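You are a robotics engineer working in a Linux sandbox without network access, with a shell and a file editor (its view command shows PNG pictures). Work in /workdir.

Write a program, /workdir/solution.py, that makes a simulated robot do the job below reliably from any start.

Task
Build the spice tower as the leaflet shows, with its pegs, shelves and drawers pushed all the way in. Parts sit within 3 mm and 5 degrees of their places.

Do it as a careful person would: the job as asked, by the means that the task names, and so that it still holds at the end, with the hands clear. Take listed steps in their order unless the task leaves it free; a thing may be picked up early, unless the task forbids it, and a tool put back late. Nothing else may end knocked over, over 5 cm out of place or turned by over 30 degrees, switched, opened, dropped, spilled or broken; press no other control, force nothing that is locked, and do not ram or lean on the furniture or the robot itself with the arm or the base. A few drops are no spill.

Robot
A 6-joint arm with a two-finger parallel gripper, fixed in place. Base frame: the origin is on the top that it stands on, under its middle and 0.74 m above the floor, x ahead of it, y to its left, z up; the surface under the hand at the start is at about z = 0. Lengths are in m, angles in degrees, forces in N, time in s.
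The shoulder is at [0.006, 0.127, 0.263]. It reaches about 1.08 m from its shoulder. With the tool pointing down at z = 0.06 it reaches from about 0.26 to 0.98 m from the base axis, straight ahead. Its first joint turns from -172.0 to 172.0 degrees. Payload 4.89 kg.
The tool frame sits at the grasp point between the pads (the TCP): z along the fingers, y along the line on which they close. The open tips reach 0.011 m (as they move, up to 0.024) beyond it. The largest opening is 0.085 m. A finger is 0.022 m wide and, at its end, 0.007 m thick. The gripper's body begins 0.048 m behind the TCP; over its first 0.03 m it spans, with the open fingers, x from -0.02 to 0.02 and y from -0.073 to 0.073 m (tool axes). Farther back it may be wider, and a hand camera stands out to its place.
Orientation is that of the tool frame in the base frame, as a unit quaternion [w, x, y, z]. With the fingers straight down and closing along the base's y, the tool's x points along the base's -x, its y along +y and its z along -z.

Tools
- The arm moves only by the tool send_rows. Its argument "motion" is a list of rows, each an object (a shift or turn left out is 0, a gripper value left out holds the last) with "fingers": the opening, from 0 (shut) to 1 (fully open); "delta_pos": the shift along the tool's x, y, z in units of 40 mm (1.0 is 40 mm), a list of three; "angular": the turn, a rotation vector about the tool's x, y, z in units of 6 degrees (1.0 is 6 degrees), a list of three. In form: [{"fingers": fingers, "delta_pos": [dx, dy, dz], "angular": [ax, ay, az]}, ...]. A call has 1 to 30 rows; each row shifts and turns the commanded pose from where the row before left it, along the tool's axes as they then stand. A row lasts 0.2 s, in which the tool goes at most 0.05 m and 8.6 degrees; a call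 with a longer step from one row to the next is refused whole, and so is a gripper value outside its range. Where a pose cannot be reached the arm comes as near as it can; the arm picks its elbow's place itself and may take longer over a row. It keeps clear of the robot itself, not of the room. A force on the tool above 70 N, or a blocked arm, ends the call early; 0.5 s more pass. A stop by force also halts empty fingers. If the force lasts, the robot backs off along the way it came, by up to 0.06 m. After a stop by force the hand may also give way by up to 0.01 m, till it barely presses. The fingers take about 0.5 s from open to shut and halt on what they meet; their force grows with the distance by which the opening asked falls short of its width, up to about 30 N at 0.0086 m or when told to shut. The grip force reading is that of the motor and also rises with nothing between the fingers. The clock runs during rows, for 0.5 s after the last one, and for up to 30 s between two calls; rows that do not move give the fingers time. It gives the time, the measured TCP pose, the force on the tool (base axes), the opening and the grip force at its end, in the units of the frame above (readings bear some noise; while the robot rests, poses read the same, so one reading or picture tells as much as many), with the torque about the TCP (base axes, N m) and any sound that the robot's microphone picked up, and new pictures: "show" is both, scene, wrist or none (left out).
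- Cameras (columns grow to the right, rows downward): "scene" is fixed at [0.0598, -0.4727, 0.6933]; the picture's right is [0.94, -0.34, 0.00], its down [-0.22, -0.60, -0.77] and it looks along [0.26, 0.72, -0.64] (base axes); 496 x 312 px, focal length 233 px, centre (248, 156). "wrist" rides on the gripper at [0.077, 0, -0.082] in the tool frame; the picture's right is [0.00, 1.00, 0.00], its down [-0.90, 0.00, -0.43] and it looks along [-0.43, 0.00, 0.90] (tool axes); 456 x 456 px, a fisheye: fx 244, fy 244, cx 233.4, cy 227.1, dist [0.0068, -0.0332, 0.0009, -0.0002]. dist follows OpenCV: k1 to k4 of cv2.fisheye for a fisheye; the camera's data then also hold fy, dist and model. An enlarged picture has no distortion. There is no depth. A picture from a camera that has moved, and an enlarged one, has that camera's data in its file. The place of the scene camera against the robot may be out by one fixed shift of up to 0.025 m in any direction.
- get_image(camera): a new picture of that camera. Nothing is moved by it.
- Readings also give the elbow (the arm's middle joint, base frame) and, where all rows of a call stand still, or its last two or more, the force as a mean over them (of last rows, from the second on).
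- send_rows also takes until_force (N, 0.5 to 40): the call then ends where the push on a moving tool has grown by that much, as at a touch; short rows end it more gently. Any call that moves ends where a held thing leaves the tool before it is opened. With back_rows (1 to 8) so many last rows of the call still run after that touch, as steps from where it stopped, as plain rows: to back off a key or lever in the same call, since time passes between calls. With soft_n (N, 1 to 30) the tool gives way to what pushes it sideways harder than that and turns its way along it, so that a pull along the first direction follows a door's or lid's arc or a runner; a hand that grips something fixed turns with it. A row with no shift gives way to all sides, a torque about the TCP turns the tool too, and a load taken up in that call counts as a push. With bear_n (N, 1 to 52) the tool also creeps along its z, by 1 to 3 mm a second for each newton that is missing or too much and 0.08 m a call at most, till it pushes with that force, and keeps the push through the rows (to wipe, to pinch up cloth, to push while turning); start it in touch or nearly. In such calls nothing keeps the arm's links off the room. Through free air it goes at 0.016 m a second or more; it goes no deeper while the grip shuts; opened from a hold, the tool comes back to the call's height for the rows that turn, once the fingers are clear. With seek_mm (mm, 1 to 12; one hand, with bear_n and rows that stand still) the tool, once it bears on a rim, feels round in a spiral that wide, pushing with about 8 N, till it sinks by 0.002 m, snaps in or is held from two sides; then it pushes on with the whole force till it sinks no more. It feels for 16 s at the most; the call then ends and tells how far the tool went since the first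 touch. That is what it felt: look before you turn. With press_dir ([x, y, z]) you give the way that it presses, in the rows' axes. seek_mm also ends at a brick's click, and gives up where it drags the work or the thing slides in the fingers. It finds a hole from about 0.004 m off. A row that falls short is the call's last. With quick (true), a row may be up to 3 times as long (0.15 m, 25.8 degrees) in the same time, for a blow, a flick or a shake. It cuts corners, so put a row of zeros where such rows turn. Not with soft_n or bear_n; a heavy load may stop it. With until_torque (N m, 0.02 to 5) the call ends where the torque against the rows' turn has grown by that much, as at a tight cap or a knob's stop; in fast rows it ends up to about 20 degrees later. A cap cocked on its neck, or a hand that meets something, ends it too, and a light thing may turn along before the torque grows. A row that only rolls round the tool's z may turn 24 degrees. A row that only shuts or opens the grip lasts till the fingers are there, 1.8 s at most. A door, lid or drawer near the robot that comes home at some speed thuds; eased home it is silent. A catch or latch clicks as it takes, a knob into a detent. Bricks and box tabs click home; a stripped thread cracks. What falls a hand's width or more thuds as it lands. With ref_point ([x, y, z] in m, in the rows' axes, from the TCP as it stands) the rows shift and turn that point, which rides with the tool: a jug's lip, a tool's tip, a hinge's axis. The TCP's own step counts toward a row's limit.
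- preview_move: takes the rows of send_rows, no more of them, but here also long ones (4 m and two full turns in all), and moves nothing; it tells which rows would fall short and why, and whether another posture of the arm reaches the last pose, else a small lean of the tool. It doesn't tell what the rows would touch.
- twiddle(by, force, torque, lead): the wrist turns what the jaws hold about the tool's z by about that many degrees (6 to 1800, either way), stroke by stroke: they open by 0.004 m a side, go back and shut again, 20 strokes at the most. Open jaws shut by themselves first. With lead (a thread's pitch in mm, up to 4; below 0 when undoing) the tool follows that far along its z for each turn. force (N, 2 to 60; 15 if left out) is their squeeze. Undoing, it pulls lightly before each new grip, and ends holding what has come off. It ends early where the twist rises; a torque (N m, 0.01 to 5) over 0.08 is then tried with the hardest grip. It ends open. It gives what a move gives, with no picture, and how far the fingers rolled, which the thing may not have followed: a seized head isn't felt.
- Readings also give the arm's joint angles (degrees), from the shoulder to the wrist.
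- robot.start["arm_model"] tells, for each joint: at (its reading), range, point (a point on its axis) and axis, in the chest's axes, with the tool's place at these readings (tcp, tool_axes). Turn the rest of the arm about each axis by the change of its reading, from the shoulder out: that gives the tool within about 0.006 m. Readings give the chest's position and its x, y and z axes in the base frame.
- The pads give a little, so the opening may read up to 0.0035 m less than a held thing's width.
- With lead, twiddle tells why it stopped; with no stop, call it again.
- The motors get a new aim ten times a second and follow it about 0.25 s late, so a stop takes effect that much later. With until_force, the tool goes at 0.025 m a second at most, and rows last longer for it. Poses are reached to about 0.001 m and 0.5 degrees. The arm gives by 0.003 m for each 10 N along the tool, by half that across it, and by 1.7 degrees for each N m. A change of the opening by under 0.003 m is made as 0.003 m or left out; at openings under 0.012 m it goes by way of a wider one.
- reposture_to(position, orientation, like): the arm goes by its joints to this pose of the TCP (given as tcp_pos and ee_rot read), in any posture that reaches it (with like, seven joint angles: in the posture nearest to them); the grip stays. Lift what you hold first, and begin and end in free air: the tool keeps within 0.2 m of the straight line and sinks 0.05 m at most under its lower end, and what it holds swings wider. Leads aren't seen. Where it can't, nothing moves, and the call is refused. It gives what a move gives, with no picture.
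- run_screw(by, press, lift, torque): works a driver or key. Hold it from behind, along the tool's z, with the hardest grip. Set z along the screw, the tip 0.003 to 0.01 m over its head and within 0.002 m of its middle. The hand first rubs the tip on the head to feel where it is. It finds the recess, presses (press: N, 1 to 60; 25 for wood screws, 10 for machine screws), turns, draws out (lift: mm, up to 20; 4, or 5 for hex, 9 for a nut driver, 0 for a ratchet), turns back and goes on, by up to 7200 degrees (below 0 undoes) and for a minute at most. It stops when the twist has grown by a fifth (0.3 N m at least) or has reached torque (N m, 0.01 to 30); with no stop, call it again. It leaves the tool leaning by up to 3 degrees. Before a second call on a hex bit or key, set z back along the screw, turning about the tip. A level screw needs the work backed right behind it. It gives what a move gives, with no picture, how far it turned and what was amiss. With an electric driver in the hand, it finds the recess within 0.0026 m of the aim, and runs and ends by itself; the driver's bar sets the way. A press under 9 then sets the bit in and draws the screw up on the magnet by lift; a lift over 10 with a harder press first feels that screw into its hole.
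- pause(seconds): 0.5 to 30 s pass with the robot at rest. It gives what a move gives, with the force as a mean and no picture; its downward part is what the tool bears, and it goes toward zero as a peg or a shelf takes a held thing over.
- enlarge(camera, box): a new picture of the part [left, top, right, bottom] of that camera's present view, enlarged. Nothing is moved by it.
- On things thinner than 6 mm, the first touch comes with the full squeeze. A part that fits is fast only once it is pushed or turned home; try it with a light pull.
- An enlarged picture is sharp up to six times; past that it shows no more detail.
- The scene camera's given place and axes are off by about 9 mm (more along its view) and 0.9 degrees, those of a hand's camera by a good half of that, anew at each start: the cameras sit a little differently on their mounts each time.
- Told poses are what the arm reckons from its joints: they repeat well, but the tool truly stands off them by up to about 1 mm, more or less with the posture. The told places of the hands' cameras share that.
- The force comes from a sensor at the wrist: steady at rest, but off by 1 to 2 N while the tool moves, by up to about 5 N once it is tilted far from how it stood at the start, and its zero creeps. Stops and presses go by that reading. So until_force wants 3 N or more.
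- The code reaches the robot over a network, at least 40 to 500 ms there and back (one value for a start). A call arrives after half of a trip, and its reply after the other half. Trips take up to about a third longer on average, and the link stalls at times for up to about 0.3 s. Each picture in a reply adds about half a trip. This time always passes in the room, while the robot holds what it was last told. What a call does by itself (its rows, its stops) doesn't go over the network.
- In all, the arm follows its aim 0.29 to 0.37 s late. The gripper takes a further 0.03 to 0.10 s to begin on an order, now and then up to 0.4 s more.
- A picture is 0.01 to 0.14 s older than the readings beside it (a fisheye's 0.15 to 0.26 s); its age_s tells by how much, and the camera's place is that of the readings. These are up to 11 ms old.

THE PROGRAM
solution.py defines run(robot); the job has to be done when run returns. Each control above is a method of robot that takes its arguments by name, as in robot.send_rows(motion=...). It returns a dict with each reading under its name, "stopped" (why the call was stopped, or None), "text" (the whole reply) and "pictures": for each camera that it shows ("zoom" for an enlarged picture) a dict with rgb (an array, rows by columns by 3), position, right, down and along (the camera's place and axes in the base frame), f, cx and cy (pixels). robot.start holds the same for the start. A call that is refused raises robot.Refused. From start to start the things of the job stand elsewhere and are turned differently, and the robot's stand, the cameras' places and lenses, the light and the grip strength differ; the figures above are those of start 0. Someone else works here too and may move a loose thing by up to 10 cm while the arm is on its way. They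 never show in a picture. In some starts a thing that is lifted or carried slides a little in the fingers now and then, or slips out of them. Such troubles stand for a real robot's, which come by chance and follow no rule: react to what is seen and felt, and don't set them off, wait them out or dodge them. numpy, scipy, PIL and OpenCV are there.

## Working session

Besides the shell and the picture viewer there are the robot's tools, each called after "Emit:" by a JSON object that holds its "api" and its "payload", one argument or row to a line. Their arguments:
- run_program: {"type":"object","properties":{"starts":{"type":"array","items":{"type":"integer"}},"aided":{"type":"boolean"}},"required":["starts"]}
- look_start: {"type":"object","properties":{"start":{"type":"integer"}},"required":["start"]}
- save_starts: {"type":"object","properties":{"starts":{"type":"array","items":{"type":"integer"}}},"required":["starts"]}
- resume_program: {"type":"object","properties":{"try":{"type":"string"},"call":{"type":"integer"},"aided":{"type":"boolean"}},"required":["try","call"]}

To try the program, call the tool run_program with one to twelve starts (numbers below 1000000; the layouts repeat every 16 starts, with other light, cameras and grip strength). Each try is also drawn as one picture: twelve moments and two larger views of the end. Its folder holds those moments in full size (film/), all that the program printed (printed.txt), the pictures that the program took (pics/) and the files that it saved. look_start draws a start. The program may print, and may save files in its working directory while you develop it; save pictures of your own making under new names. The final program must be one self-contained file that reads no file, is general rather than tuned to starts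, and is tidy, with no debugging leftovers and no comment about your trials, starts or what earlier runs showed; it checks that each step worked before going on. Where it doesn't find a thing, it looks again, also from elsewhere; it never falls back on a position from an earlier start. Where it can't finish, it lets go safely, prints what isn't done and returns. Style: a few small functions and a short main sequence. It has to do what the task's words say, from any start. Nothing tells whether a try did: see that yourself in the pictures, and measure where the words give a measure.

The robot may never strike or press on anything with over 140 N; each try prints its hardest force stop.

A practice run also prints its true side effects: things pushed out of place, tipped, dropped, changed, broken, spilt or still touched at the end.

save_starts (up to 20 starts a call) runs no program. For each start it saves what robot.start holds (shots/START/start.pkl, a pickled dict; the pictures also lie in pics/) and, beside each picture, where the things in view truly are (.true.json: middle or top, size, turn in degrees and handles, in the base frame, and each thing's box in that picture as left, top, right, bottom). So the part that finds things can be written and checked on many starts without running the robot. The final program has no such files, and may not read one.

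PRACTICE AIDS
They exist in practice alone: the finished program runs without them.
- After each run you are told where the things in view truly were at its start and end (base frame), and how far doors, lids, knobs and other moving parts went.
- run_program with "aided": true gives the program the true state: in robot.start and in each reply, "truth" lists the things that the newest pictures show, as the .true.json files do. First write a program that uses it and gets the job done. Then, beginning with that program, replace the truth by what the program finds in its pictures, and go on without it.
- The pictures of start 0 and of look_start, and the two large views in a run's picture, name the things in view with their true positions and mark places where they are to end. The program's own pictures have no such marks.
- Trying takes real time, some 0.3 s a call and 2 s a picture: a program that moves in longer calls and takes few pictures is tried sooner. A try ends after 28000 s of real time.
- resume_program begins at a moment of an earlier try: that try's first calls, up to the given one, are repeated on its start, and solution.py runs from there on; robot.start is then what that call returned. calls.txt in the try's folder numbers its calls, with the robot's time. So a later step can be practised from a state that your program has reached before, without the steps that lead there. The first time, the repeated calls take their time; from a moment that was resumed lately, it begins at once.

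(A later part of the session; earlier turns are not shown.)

View /workdir/view/a.png

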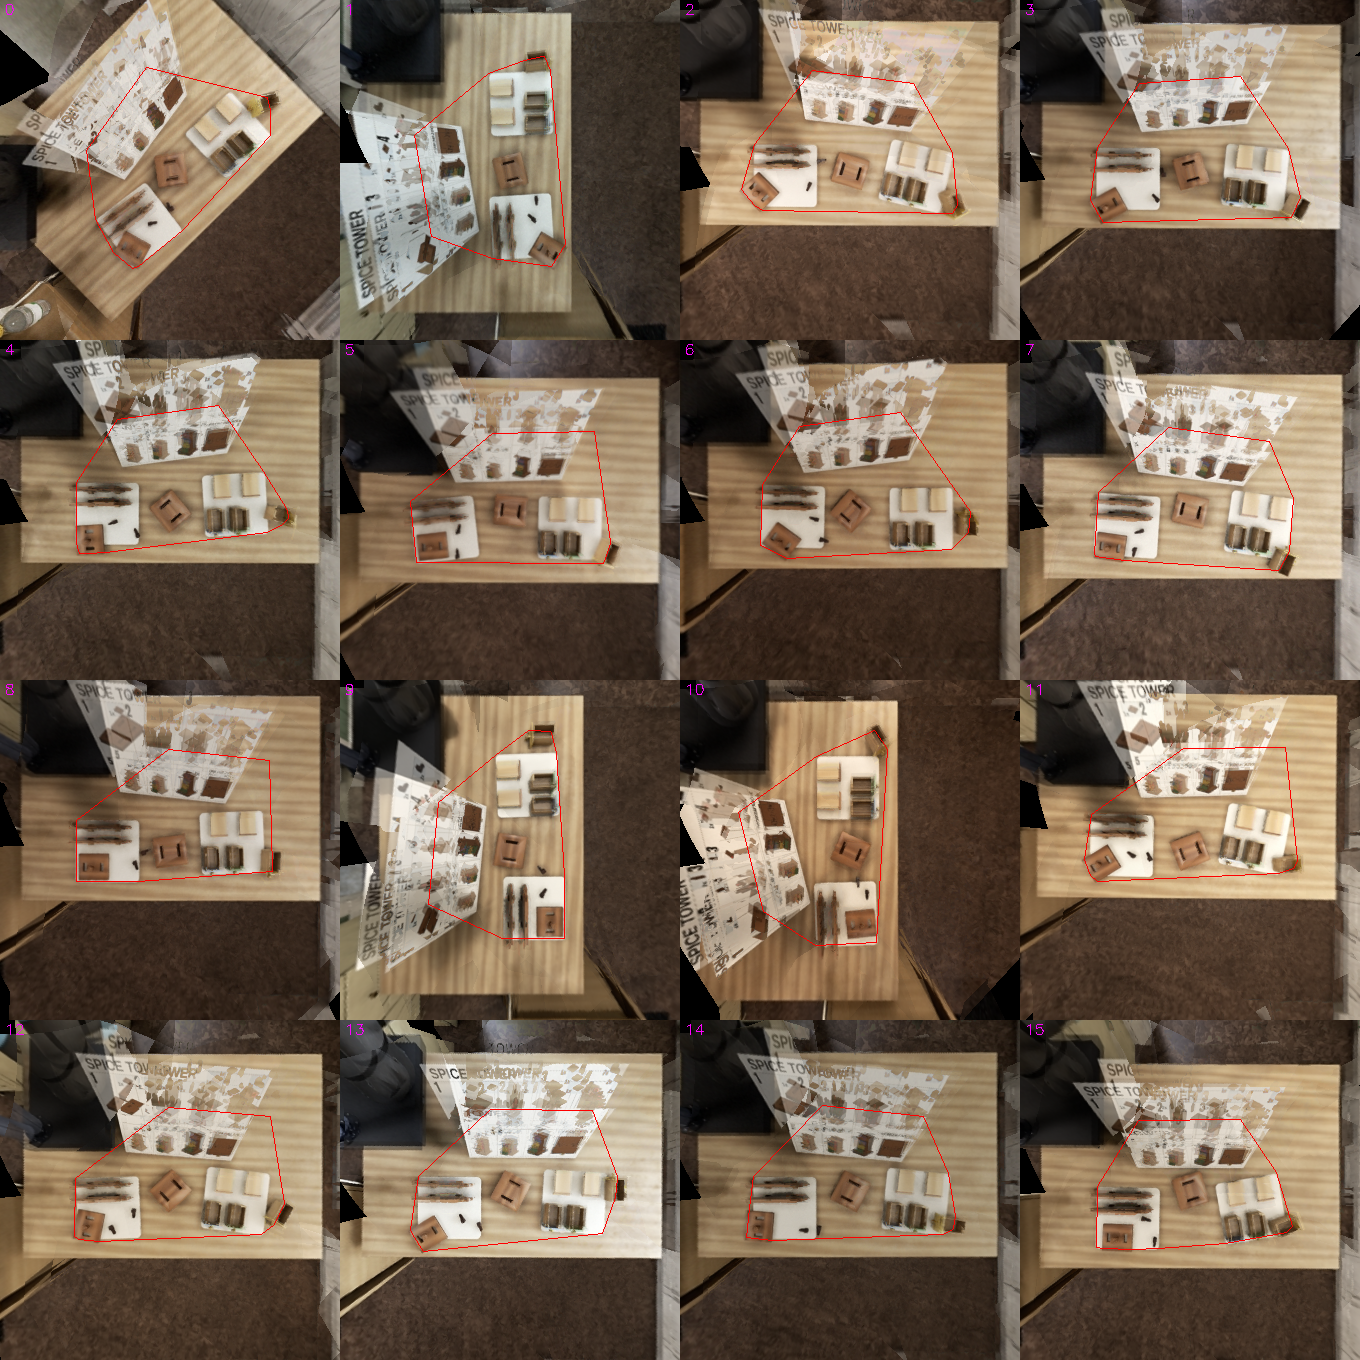

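```bash
cd /workdir; wc -l src/*.py; cat src/a_geometry.py src/b_hand.py src/c_parts.py src/d_arm.py
```

```text
   161 src/a_geometry.py
    73 src/b_hand.py
   194 src/c_parts.py
   247 src/d_arm.py
   425 src/e_vision.py
   203 src/f_eyes.py
   242 src/g_plan.py
   139 src/h_handling.py
   237 src/i_job.py
  1921 total
"""Builds the spice tower: base, sides, top, pegs, shelves and drawers, in the leaflet's order.

Lengths are in mm and angles in degrees; a pose is a 4 x 4 matrix. Every thing is a union of
convex pieces. That one model serves to find it in the pictures, to measure it on the table and
in the hand, and to keep the arm clear of it.
"""
import itertools
from contextlib import suppress
from copy import copy
from dataclasses import dataclass, field, replace
from functools import lru_cache

import cv2
import numpy as np
from numpy.linalg import inv, norm
from scipy.optimize import least_squares
from scipy.spatial import ConvexHull
from scipy.spatial.transform import Rotation


class Setback(Exception):
    """A step did not work out and has to be looked at again. The graver it is, the sooner the step is given up."""

    def __init__(self, text, gravity=1):
        super().__init__(text)
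        self.gravity = gravity


# ---------------------------------------------------------------- geometry

def shift(x=0.0, y=0.0, z=0.0):
    pose = np.eye(4)
    pose[:3, 3] = x, y, z
    return pose


def step(change):
    """The pose that a shift and a rotation vector, six numbers, stand for."""
    pose = shift(*change[:3])
    pose[:3, :3] = cv2.Rodrigues(np.radians(np.array(change[3:], float)))[0]
    return pose


def turn(x=0.0, y=0.0, z=0.0):
    return step([0, 0, 0, x, y, z])


def between(start, end):
    """The six numbers that lead from one pose to another, in the axes of the first."""
    change = inv(start) @ end
    return np.r_[change[:3, 3], Rotation.from_matrix(change[:3, :3]).as_rotvec(degrees=True)]


def apply(pose, points):
    return np.asarray(points, float) @ pose[:3, :3].T + pose[:3, 3]


def unit(vectors):
    return vectors / (norm(vectors, axis=-1, keepdims=True) + 1e-12)


def outside(values, low, high):
    """How far the values lie beyond these bounds."""
    return values - np.minimum(np.maximum(values, low), high)


def heading(pose):
    return np.degrees(np.arctan2(pose[1, 0] - pose[0, 1], pose[0, 0] + pose[1, 1]))


def tilt(pose):
    return np.degrees(np.arccos(min(pose[2, 2], 1)))


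def swung(pose, point, rotation):
    """The pose turned about the point by a rotation vector."""
    return shift(*point) @ turn(*rotation) @ shift(*-point) @ pose


def levelled(pose):
    """The pose set flat on the table."""
    return shift(*pose[:2, 3]) @ turn(z=heading(pose))


def box(*spans):
    """Corners of a box. A span is a half width or a tuple of coordinates."""
    spans = [span if isinstance(span, tuple) else (-span, span) for span in spans]
    return np.array(list(itertools.product(*spans)), float)


def drum(*rings, sides=12):
    """Corners of a body of revolution about z, given as (radius, height) rings."""
    angles = np.arange(sides) * 2 * np.pi / sides
    return np.vstack([np.c_[r * np.cos(angles), r * np.sin(angles), np.full(sides, z)] for r, z in rings])


def hull(*corners):
    return np.vstack(corners)


def pair(*pieces):
    """The pieces together with their copies mirrored in x."""
    return [piece * [side, 1, 1] for piece in pieces for side in (1, -1)]


class Shape:
    """A union of convex pieces, with points and their directions along its true edges."""

    def __init__(self, pieces, spacing):
        hulls = [ConvexHull(piece) for piece in pieces]
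        self.pieces, self.bounds = pieces, [(piece.min(0)[:, None], piece.max(0)[:, None]) for piece in pieces]
        self.planes = [np.unique(h.equations.round(6), axis=0) for h in hulls]
        self.corners = np.vstack(pieces)
        self.low, self.high = self.corners.min(0), self.corners.max(0)
        self.middle, self.radius = (self.low + self.high) / 2, norm(self.high - self.low) / 2
        points, ways = [], []
        for piece, h in zip(pieces, hulls):
            for face, corner in itertools.product(range(len(h.simplices)), range(3)):
                other = h.neighbors[face, corner]
                if other > face and h.equations[face, :3] @ h.equations[other, :3] < 0.9999:
                    a, b = piece[np.delete(h.simplices[face], corner)]
                    count = max(1, round(norm(b - a) / spacing))
                    points += [a + (b - a) * (k + 0.5) / count for k in range(count)]
                    ways += [unit(b - a)] * count
        points, ways = np.array(points), np.array(ways)
        across = unit(np.cross(ways, [0.27, 0.53, 0.8]))
        ring = [points + 0.1 * (np.cos(a) * across + np.sin(a) * np.cross(ways, across))
                for a in np.arange(24) * np.pi / 12 + 0.01]
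        filled = (self.distance(np.vstack(ring)) < 1e-4).reshape(24, -1).mean(0)
        true_edge = (abs(filled - 0.5) > 0.06) & (filled < 0.95)
        self.points, self.ways = points[true_edge], ways[true_edge]

    def distance(self, points):
        """How far the points are outside, at least; negative inside."""
        nearest, columns = np.inf, np.ascontiguousarray(points.T)
        for (low, high), planes in zip(self.bounds, self.planes):
            by_planes = (planes[:, :3] @ columns + planes[:, 3:]).max(0)
            by_box = norm(outside(columns, low, high), axis=0)
            nearest = np.minimum(nearest, np.where(by_box > 0, np.maximum(by_planes, by_box), by_planes))
        return nearest

    def foot(self, pose):
        return apply(pose, self.corners)[:, 2].min()

    def set_on(self, pose, height):
        """The pose moved up or down till its lowest point is at the height."""
        return shift(z=height - self.foot(pose)) @ pose

    def hides(self, points, eye, grow):
        """Which of the points the shape, grown by a margin, hides from the eye."""
        def cuts(planes, some):
            slope = planes[:, :3] @ (eye - points[some]).T + 1e-9
            share = (grow - planes[:, :3] @ points[some].T - planes[:, 3:]) / slope
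            return np.where(slope < 0, share, 0).max(0, initial=0) < np.where(slope > 0, share, 1).min(0, initial=1)

        hidden = cuts(np.c_[np.vstack([np.eye(3), -np.eye(3)]), np.r_[-self.high, self.low]], slice(None))
        if hidden.any():
            hidden[hidden] = np.any([cuts(planes, hidden) for planes in self.planes], axis=0)
        return hidden


# ---------------------------------------------------------------- the robot's build

DOWN = turn(y=180)
LENS = shift(77, 0, -82) @ turn(y=-25.5)
SHOULDER = np.array([60.0, 0.0, 263.0])
UPPER_ARM, FOREARM, WRIST_OFFSET, WRIST_LINK, TOOL_LENGTH = 425, 392, 134, 100, 242
JOINT_RANGES = np.array([[-165, 165], [-45, 105], [14, 155], [-60, 265], [20, 160], [-172, 172]])
LEEWAY = 7    # how far a joint may pass the range that is planned with


def fingertips(width):
    """How far the tips reach beyond the TCP at this opening."""
    return 11 + 0.922 * (np.sqrt(57 ** 2 - (width / 2 - 5) ** 2) - 42.9)


@lru_cache(maxsize=None)
def hand_shape(width, with_camera=True):
    tip, pad = fingertips(width), width / 2
    knuckle = (55 + width * 0.085, -63 - width * 0.28)
    finger = [box((pad, pad + 7), 11, (tip - 37.5, tip)),
              hull(box((pad + 7, pad + 13), 7.5, (tip - 6,)), box((pad + 7, pad + 14), 7.5, (tip - 38,))),
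              hull(box((pad + 2, pad + 14), 7.5, (tip - 38,)), box((pad + 2, pad + 32), 7.5, (tip - 57, tip - 46))),
              hull(box((pad + 2, pad + 13), 19.5, (tip - 50, tip - 39)), box((7, 19), 19.5, (-83, -71))),
              hull(box((pad + 19, pad + 32), 13.5, (tip - 57, tip - 46)),
                   box((knuckle[0] - 8, knuckle[0] + 8), 13.5, (knuckle[1] - 8, knuckle[1] + 8)))]
    body = [hull(box(20, 14, (-52,)), box(20, 38, (-80, -62))), drum((38, -72), (38, -145)), box((-60, -36), 24, (-175, -105))]
    camera = [hull(box((36,), 8, (-140, -120)), box((76,), 8, (-112, -96))), apply(LENS, box(16, 16, (-32, -5)))]
    return Shape([piece[:, [1, 0, 2]] for piece in pair(*finger)] + body + camera * with_camera, 6)


def pad_shape(width):
    """The faces that the bright plates behind the pads' rubber turn to the camera."""
    tip = fingertips(width)
    face = box((width / 2 + 1.3, width / 2 + 6.5), (11.1, 11.3), (tip - 37, tip - 2.9))
    return Shape([piece[:, [1, 0, 2]] for piece in pair(face)], 1)


def joints_for(pose, slack=0):
    """The joint angles that put the TCP at the pose, or None if they are out of range by more than the slack."""
    along = pose[:3, 2]
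    wrist = pose[:3, 3] - TOOL_LENGTH * along - SHOULDER
    if norm(wrist[:2]) < WRIST_OFFSET + 40 - slack:
        return None
    pan = np.arctan2(wrist[1], wrist[0]) - np.arcsin(WRIST_OFFSET / norm(wrist[:2]))
    outward, sideways = np.array([np.cos(pan), np.sin(pan), 0]), np.array([-np.sin(pan), np.cos(pan), 0])
    link = unit(np.cross(along, sideways))
    far, high = (wrist - WRIST_LINK * link) @ outward, wrist[2] - WRIST_LINK * link[2]
    cosine = (far ** 2 + high ** 2 - UPPER_ARM ** 2 - FOREARM ** 2) / (2 * UPPER_ARM * FOREARM)
    elbow = np.arccos(np.clip(cosine, -1, 1))
    lift = np.arctan2(far, high) - np.arctan2(FOREARM * np.sin(elbow), UPPER_ARM + FOREARM * np.cos(elbow))
    joints = np.degrees([pan, lift, elbow, lift + elbow - np.arctan2(-link[2], link @ outward),
                         np.arccos(np.clip(along @ sideways, -1, 1)),
                         np.arctan2(pose[:3, 0] @ np.cross(link, along), -pose[:3, 0] @ link)])
    return joints if abs(outside(joints, *JOINT_RANGES.T)).max() <= slack else None


def arm_frames(joints):
    """The frames of upper arm, forearm, wrist and tool at these joint angles."""
    upper = shift(*SHOULDER) @ turn(z=joints[0]) @ turn(y=joints[1])
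    fore = upper @ shift(z=UPPER_ARM) @ turn(y=joints[2])
    wrist = fore @ shift(z=FOREARM) @ turn(y=-joints[3])
    tool = wrist @ shift(WRIST_LINK, WRIST_OFFSET) @ turn(x=90 - joints[4]) @ DOWN @ shift(z=TOOL_LENGTH)
    return upper, fore, wrist, tool @ turn(z=joints[5])


ARM_RODS = [(0, (0, 90, 0), (0, 160, 0), 93), (0, (0, 138, 0), (0, 138, 400), 72),    # frame, ends, radius to keep free
            (1, (0, 50, 0), (0, 160, 0), 93), (1, (0, 15, 0), (0, 15, 110), 70), (1, (0, 7, 0), (0, 7, 390), 62),
            (2, (0, -13, 0), (0, 27, 0), 69), (2, (0, 27, 0), (0, 127, 0), 62), (2, (-10, 134, 0), (110, 134, 0), 62),
            (3, (0, 0, -262), (0, 0, -160), 59)]
ARM_BALLS = [(frame, np.linspace(start, end, 2 + int(norm(np.subtract(end, start)) / 30)), radius)
             for frame, start, end, radius in ARM_RODS]


# ---------------------------------------------------------------- the kit

@dataclass(eq=False)
class Grip:
    pose: np.ndarray         # the tool in the part's frame
    width: float
    opening: float
    final: bool = False      # the part can be fitted with it; the others only serve to lay it anew
    swivels: bool = False    # the part has to hang upright from it, or it turns between the pads


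@dataclass(eq=False)
class Kind:
    shape: Shape
    paint: dict                                 # points on and around it, by their tint
    lies: tuple = (shift(),)                    # the turns by which it may lie; it is only laid in the first four
    grips: list = field(default_factory=list)   # the best first
    entry: tuple = (0, 0, 0)                    # its way from the mouth of its seat to its place
    lift: float = 0                             # how much higher than its place it is carried in
    pushed: float = 0                           # how much of that way may be left to a push
    pushes: list = field(default_factory=list)  # grips that only touch it, to push it home
    drops: tuple = ((0, 0, 0),)                 # the heights, and tilts about the tool's x and y, to let it go at
    floors: tuple = (0, 8)                      # the heights of what it may lie on
    distinct: float = 0.16                      # the support from which it counts as seen in the hand


@dataclass(eq=False)
class Thing:
    name: str
    kind: Kind
    pose: np.ndarray
    lost: bool = False                         # it is no longer at this pose
    tries: list = field(default_factory=list)  # the grips that were tried on it, each with where it lay

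    @property
    def middle(self):
        return apply(self.pose, self.kind.shape.middle)


def grips(spot, width, bite, leans, flips=(0,), play=10, final=True, swivels=False):
    """Grips that close along the y of spot, which lies bite deep between the pads.

    Unleaned, the tool comes down the z of spot; unflipped, its camera is towards -x.
    """
    return [Grip(spot @ turn(y=lean) @ turn(z=flip) @ DOWN @ shift(z=bite - fingertips(width)),
                 width, width + play, final, swivels) for lean in leans for flip in flips]


def pushes(spot, width, postures):
    """Ways to push along the x of spot with the leading corners of the fingertips, by lean and flip."""
    return [Grip(spot @ turn(y=lean) @ turn(z=flip) @ DOWN @ shift(-11 if flip else 11, 0, -fingertips(width)), width, width)
            for lean, flip in postures]


def plate(x, y, z, slot):
    """A plate with the two slots for the sides."""
    return [box(x, (-y, -slot), z), box(x, (slot, y), z), box(26.9, slot, z), *pair(box((39.1, x), slot, z))]


ALONG_X = turn(z=90)
BOTH = (0, 180)
FROM_THE_FRONT = ((-38, 0), (-50, 0), (-62, 180))

BASE = Kind(Shape(plate(61.8, 57.8, (0.4, 25.5), 25.5), 3),
            {'brown': box((-51, -15, 15, 51), (-46, -15, 15, 46), (25.5,))},
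            grips=grips(shift(z=26) @ ALONG_X, 54, 6, [0], BOTH, play=5))

SIDE = Kind(Shape([box((-6, 2), 43, (0, 164)), *[box((2, 6), 43, z) for z in ((0, 49), (58, 107), (116, 164))],
                   hull(box(6, 25, (-14.5, 0)), box(4, 23, (-17,))),
                   box(6, 16, (164, 173.6)), box(6, (5.4, 16), (173.6, 184)), box(6, (-16, -5.4), (173.6, 184)),
                   hull(box(6, 16, (184, 195)), box(4, 12, (200,)))], 3),
            {'brown': hull(box((-2,), 43, (10, 35, 70, 95, 130, 155)), box(6, 25, (25, 82, 140)))},
            tuple(turn(x=90) @ turn(z=roll) for roll in (0, 180, 90, -90, 30, -30, 150, -150, 60, -60, 120, -120)),
            [grip for lean in (-45, -55, -35, -65, -75) for edge in BOTH
             for grip in grips(turn(z=edge) @ shift(0, -24, 144) @ ALONG_X, 12, 17.5, [lean])]
            + grips(shift(z=186) @ ALONG_X, 12, 9, (45, -45, 60, -60, 30, -30, 75, -75), BOTH, play=8)
            + [grip for x, z, lean in ((3.8, 175, 45), (5.5, 172, 30), (1.5, 177, 60)) for face in BOTH
               for grip in grips(turn(z=face) @ shift(x, 0, z), 32, 0, [lean], BOTH, 14, swivels=True)]
            + [grip for z, width, lean in ((180, 32, 90), (180, 32, 75), (180, 32, 105), (-12, 50, 100)) for face in BOTH
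               for grip in grips(turn(z=face) @ shift(11 * abs(np.cos(np.radians(lean))) - 4, 0, z), width, 0, [lean], BOTH, 14, False)],
< truncated lines 326-409 >
...e([box((-135, 155), (-220, 155), (0, 100)), box((-135, -65), (-210, -140), (100, 1200))], 100), {})

PLAN = [('side', SIDE, shift(-33, 0, 26)), ('side', SIDE, shift(33, 0, 26) @ turn(z=180)),
        ('top', TOP, shift(z=190)),
        ('peg', PEG, shift(-35, 0, 200)), ('peg', PEG, shift(35, 0, 200) @ turn(z=180)),
        ('shelf', SHELF, shift(0, -5, 79)), ('shelf', SHELF, shift(0, -5, 137)),
        *[(f'{colour} drawer', DRAWERS[colour], shift(0, -14, z)) for colour, z in zip(DRAWERS, (26, 83, 141))]]


@lru_cache(maxsize=None)
def assembly(count):
    """The base with so many parts of the plan in their places, as one kind of thing."""
    parts = [(BASE, shift())] + [(kind, place) for _, kind, place in PLAN[:count]]
    return Kind(Shape([apply(place, piece) for kind, place in parts for piece in kind.shape.pieces], 3),
                {'brown': np.vstack([apply(place, kind.paint['brown']) for kind, place in parts[:4]])}, floors=(0,))


class Tower:
    """The base, and the parts that are in it with their poses against it."""

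    def __init__(self, base):
        self.base, self.parts = base, {}
        self.done = 0    # so many steps of the plan have been seen to be done

    def stand_at(self, pose):
        self.base.pose = pose
        for thing, place in self.parts.items():
            thing.pose = pose @ place

    def add(self, thing):
        self.parts[thing] = inv(self.base.pose) @ thing.pose
# ---------------------------------------------------------------- moving

SAFE_HEIGHT, ELBOW_ROOM = 300, 220    # below that height the arm stays so near to the things of the job
ROOMY = 28                            # the clearance that is kept on the way
HUB = shift(520, -150, 520) @ turn(z=-15) @ DOWN


class Arm:
    """Moves the tool clear of the things it knows of, and keeps track of what it holds."""

    def __init__(self, robot):
        self.robot, self.reply = robot, robot.start
        self.aim = self.haven = self.pose           # where the tool was sent last, and last within the joints' ranges
        self.things = [Thing('stand', STAND, shift())]
        self.load = self.grip = self.hold = None    # the held thing, its grip, and its pose in the tool frame

    @property
    def pose(self):
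        pose = shift(*np.multiply(self.reply['tcp_pos'], 1000))
        pose[:3, :3] = Rotation.from_quat(np.roll(self.reply['ee_rot'], -1)).as_matrix()
        return pose

    @property
    def width(self):
        return self.reply['grip_width'] * 1000

    @property
    def force(self):
        return np.array(self.reply['contact_force'])

    def known(self, *but):
        """The things that lie about in known places."""
        return [thing for thing in self.things if not thing.lost and thing not in (self.load, *but)]

    def mistrust(self, point, reach):
        """Takes note that the loose things within reach of the point may have been moved."""
        for thing in self.known():
            near = thing.kind.shape.distance(apply(inv(thing.pose), [point]))[0] < reach
            thing.lost = near and thing.name not in (*BOARDS, 'stand')

    def clearance(self, pose, width=None, ignore=None, laden=False):
        """The least gap between the robot at this tool pose and the things, safety margins taken off."""
        joints = joints_for(pose, LEEWAY)
        if joints is None:
            return -np.inf
        hand = hand_shape(round(self.width if width is None else width))
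        frames = arm_frames(joints)
        points = [apply(pose, hand.points)] + [apply(frames[k], centres) for k, centres, _ in ARM_BALLS]
        margins = [0.5 + 0.06 * (hand.high[2] - hand.points[:, 2])] + [np.full(len(centres), radius) for _, centres, radius in ARM_BALLS]
        if laden and self.load:
            points.append(apply(pose @ self.hold, self.load.kind.shape.points[::3]))
            margins.append(np.zeros(len(points[-1])))
        points, margins = np.vstack(points), np.concatenate(margins)
        gap, astray = min(50, (points[:, 2] - margins).min()), points[:, 2] - margins < SAFE_HEIGHT
        if gap < -5:
            return gap
        for thing in self.things:
            shape, local = thing.kind.shape, thing.pose[:3, :3].T @ (points - thing.pose[:3, 3]).T
            beyond = outside(local, shape.low[:, None], shape.high[:, None])
            astray &= norm(thing.pose[:2, :3] @ beyond, axis=0) + margins > ELBOW_ROOM
            near = norm(beyond, axis=0) - margins < max(gap, 0.1)
            if thing not in (self.load, ignore) and near.any():
                gap = min(gap, (shape.distance(local.T[near]) - margins[near]).min())
        return min(gap, (points[astray, 2] - margins[astray] - SAFE_HEIGHT).min(initial=gap))

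    def follow(self, poses, rest=2, **options):
        """Sends the poses as rows and rests for some more. False if the arm was stopped, fell short or met something."""
        poses = [*poses, *[poses[-1]] * rest]
        for rows in np.array_split(poses, -(-len(poses) // 30)):
            changes = [between(a, b).round(4) for a, b in zip([self.aim, *rows], rows)]
            self.reply = self.robot.send_rows(
                motion=[{'delta_pos': list(c[:3] / 40), 'angular': list(c[3:] / 6)} for c in changes], **options)
            error = between(rows[-1], self.pose)    # rows add up unseen, so the reckoned aim is drawn to the readings
            self.aim = rows[-1] @ step(error * (1 if self.reply['stopped'] or norm(error) > 1.2 else 0.4))
            if joints_for(self.aim, LEEWAY) is not None:
                self.haven = self.aim
            if self.load and (self.width < 1.5 or 'left the tool' in (self.reply['stopped'] or '')):
                thing = self.release()
                thing.pose, thing.lost = thing.kind.shape.set_on(thing.pose, 0), True
                raise Setback(f'the {thing.name} slipped out of the fingers')
            if self.reply['stopped'] or norm(error) > 8 or 'leant' in self.reply['text']:
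                return False
        return True

    def slide(self, goals, speed=100, **options):
        """Goes straight to the goal, or through each of several, at the speed in mm/s."""
        poses = [self.aim]
        for goal in np.reshape(goals, (-1, 4, 4)):
            start, change = poses[-1], between(poses[-1], goal)
            count = int(max(norm(change[:3]) * 5 / speed, norm(change[3:]) / 5.5)) + 1
            poses += [start @ step(change * (k + 1) / count) for k in range(count)]
        return self.follow(poses[1:], **options)

    def leeway(self, pose):
        """The clearance of the robot with its load. A load that swivels also has to stay about as upright as it is."""
        gap = self.clearance(pose, laden=True)
        if self.load and self.grip.swivels:
            gap = min(gap, 3 * (tilt(self.aim @ self.hold) + 20 - tilt(pose @ self.hold)))
        return gap

    def risk(self, way, ends, limit=np.inf):
        """How much too near the way comes to things, summed up till it passes the limit.

        The ends, each a pose with its clearance, may be tight; away from them more and more room is asked for.
        """
        least, risk = min(0, *(gap - 3 for _, gap in ends)), 0 if way else np.inf
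        for k in np.argsort(-abs(np.arange(len(way)) - len(way) / 2)):
            wanted = min(ROOMY, *(gap - 3 + norm(between(end, way[k])) / 2 for end, gap in ends))
            gap = self.leeway(way[k])
            if least < gap < 22:    # so near, a thing could stand between two rows
                gap = min(gap, *(self.leeway(way[k] @ step(between(way[k], way[j]) / 3)) for j in (k - 1, k + 1) if 0 <= j < len(way)))
            risk += max(wanted - gap, 0) ** 2 if gap > least else np.inf
            if risk >= limit:
                break
        return risk

    def way_out(self, pose):
        """The pose, or one a little way off, from which the tool can best be raised."""
        ends = [(pose, self.clearance(pose, laden=True))]
        moves = [(0, 0, 0), (0, 0, -60), (0, 0, -130), *[turn(z=yaw)[:3, 0] * far - (0, 0, 10) for far in (25, 70) for yaw in range(0, 360, 45)]]
        return min((pose @ shift(*move) for move in moves), key=lambda out: max(self.risk(joint_way([pose, *climb(out, 380)]), ends), 200))

    def toll(self, way):
        """What speaks against a free way: its length, and how far a load could fall from it, above all near the table's edge."""
        if not way or not self.load:
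            return 4 * len(way)
        shape, poses = self.load.kind.shape, np.array(way) @ self.hold
        exposure = 1 + (1 - inland(self, poses[:, :3] @ np.r_[shape.middle, 1]) / 60).clip(0)
        return 6 * len(way) + exposure @ [shape.foot(pose) / 12 for pose in poses]

    def ways(self, start, end, goal):
        """Ways to the goal that pass these two poses, those with the least toll first."""
        options = routes(start, end, self.load and self.grip)
        if self.load and not self.grip.swivels:
            centre = next(thing.middle for thing in self.things if thing.kind is BASE)
            options = [*options, *detours(start, end, self.hold, self.load.kind.shape, centre)]
        ways = (joint_way([self.aim, *knots, goal]) for knots in options)
        return sorted(ways, key=self.toll) if self.load else ways

    def way_to(self, goal):
        """A short, low way to the goal that is well clear of everything, else the safest; None if there is none."""
        ends = [(pose, self.clearance(pose, laden=True)) for pose in (self.aim, goal)]
        best, lowest = None, np.inf
        for out in (np.copy, self.way_out) if all(np.isfinite(gap) for _, gap in ends) else ():
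            for way in self.ways(out(self.aim), out(goal), goal):
                toll = self.toll(way)
                risk = self.risk(way, ends, lowest - toll)
                if risk + toll < lowest:
                    best, lowest = way, risk + toll
                    if risk < 40:
                        return way
            if best and lowest - self.toll(best) < 600:
                break
        return best

    def travel(self, goal):
        way = self.way_to(goal)
        if not way:
            raise Setback('there is no clear way for the arm')
        self.go(way)

    def go(self, way):
        """Follows a way that should be free. After a knock it backs off, and trusts nothing nearby to be in its place."""
        start = self.aim
        if not self.follow(way):
            here = np.argmin([norm(between(self.pose, pose)) for pose in way])
            self.mistrust(self.pose[:3, 3], 150)
            self.slide([start, *way][here::-1][:3], 60)
            raise Setback('the arm was stopped on its way', 5)

    def recover(self):
        """Comes back from a pose at the very end of the arm's reach."""
        if self.haven is not self.aim:
            self.slide(self.haven, 40)

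    def fingers(self, opening):
        self.reply = self.robot.send_rows(motion=[{'fingers': min(opening / 85, 1)}])

    def release(self):
        """Takes note that the load is no longer held, and gives it."""
        thing, self.load = self.load, None
        thing.pose = self.pose @ self.hold
        return thing


def raised(pose, height):
    """The pose lifted to the height, and drawn in towards the shoulder as far as it needs to be."""
    lifted = shift(z=max(0, height - pose[2, 3])) @ pose
    inward = unit((SHOULDER - pose[:3, 3]) * [1, 1, 0])
    options = (shift(*inward * distance) @ lifted for distance in range(0, 300, 25))
    return next((option for option in options if joints_for(option, LEEWAY - 2) is not None), pose)


def climb(pose, height):
    return [pose] + [raised(pose, z) for z in np.arange(height, pose[2, 3], -90)[::-1]]


def routes(start, end, grip):
    """Lists of poses to pass between two, from low to high.

    A load is kept low and over the straight line if possible; one that swivels is only turned about the vertical.
    """
    shares = np.arange(1, 8) / 8
    for height in (0, 100, 170, 240, 310, 380, 450, 520):
        up, down = climb(start, height), climb(end, height)
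        if grip and grip.swivels:
            angle, across = heading(down[-1] @ inv(up[-1])), (down[-1] - up[-1])[:3, 3]
            for whole in (angle, angle - 360 * np.sign(angle)):
                yield up + [shift(*across * share) @ swung(up[-1], up[-1][:3, 3], (0, 0, whole * share)) for share in shares] + down[::-1]
        elif grip:
            tools = [arm_frames(joints)[3] for joints in np.linspace(joints_for(start, LEEWAY), joints_for(end, LEEWAY), 5)[1:4]]
            arch = [raised(shift(*(start + (end - start) * share - tool)[:3, 3]) @ tool, height) for share, tool in zip(shares[1::2], tools)]
            for ends in sorted({min(height, 130), height}):
                yield climb(start, ends) + arch + climb(end, ends)[::-1]
        yield up + down[::-1]
    for height in (380, 520):
        yield climb(start, height) + [HUB] + climb(end, height)[::-1]


def detours(start, end, hold, shape, centre):
    """Lists of poses that take a load round the centre near the table, and raise it only at the end."""
    first, last = (complex(*(apply(pose @ hold, shape.middle) - centre)[:2]) for pose in (start, end))
    joints, angle, shares = [joints_for(pose, LEEWAY) for pose in (start, end)], np.angle(last / first), np.linspace(0, 1, 9)
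    for turning in (shares, 2 * shares, 2 * shares - 1):
        lies = [arm_frames(joints[0] + (joints[1] - joints[0]) * share)[3] @ hold for share in turning.clip(0, 1)]
        for height, radius, sweep in itertools.product((35, 85, 125), (140, 175, 210), (0, angle, angle - 2 * np.pi * np.sign(angle))):
            track = np.linspace(abs(first), abs(last), 9).clip(radius) * np.exp(1j * (np.angle(first) + sweep * shares))
            knots = [shift(*centre[:2] + (spot.real, spot.imag)) @ lying(shape, lie, height) for spot, lie in zip(track, lies)]
            up, down, foot = height - shape.foot(start @ hold), shape.foot(end @ hold) - height, inv(hold)
            yield [start, shift(z=max(up, 0)) @ start, *knots @ foot, shift(z=max(down, 0)) @ knots[-1] @ foot, shift(z=max(-down, 0)) @ end, end]


def joint_way(poses):
    """Tool poses, a row apart, along straight lines in joint space; it starts and ends gently."""
    knots = [joints_for(pose, LEEWAY) for pose in poses]
    if any(knot is None for knot in knots):
        return []
    joints = np.vstack([np.linspace(a, b, 2 + int(abs(b - a).max() / 6)) for a, b in zip(knots, knots[1:])])
    tools = [arm_frames(q)[3] for q in joints]
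    changes = np.array([between(a, b) for a, b in zip(tools, tools[1:])])
    effort = np.r_[0, np.cumsum(np.maximum(norm(changes[:, :3], axis=1) / 42, norm(changes[:, 3:], axis=1) / 7.2))]
    paces = np.ones(int(effort[-1]) + 3)
    paces[[0, -1]] = 0.5
    marks = np.cumsum(paces) / paces.sum() * effort[-1]
    return [arm_frames([np.interp(mark, effort, column) for column in joints.T])[3] for mark in marks]
```

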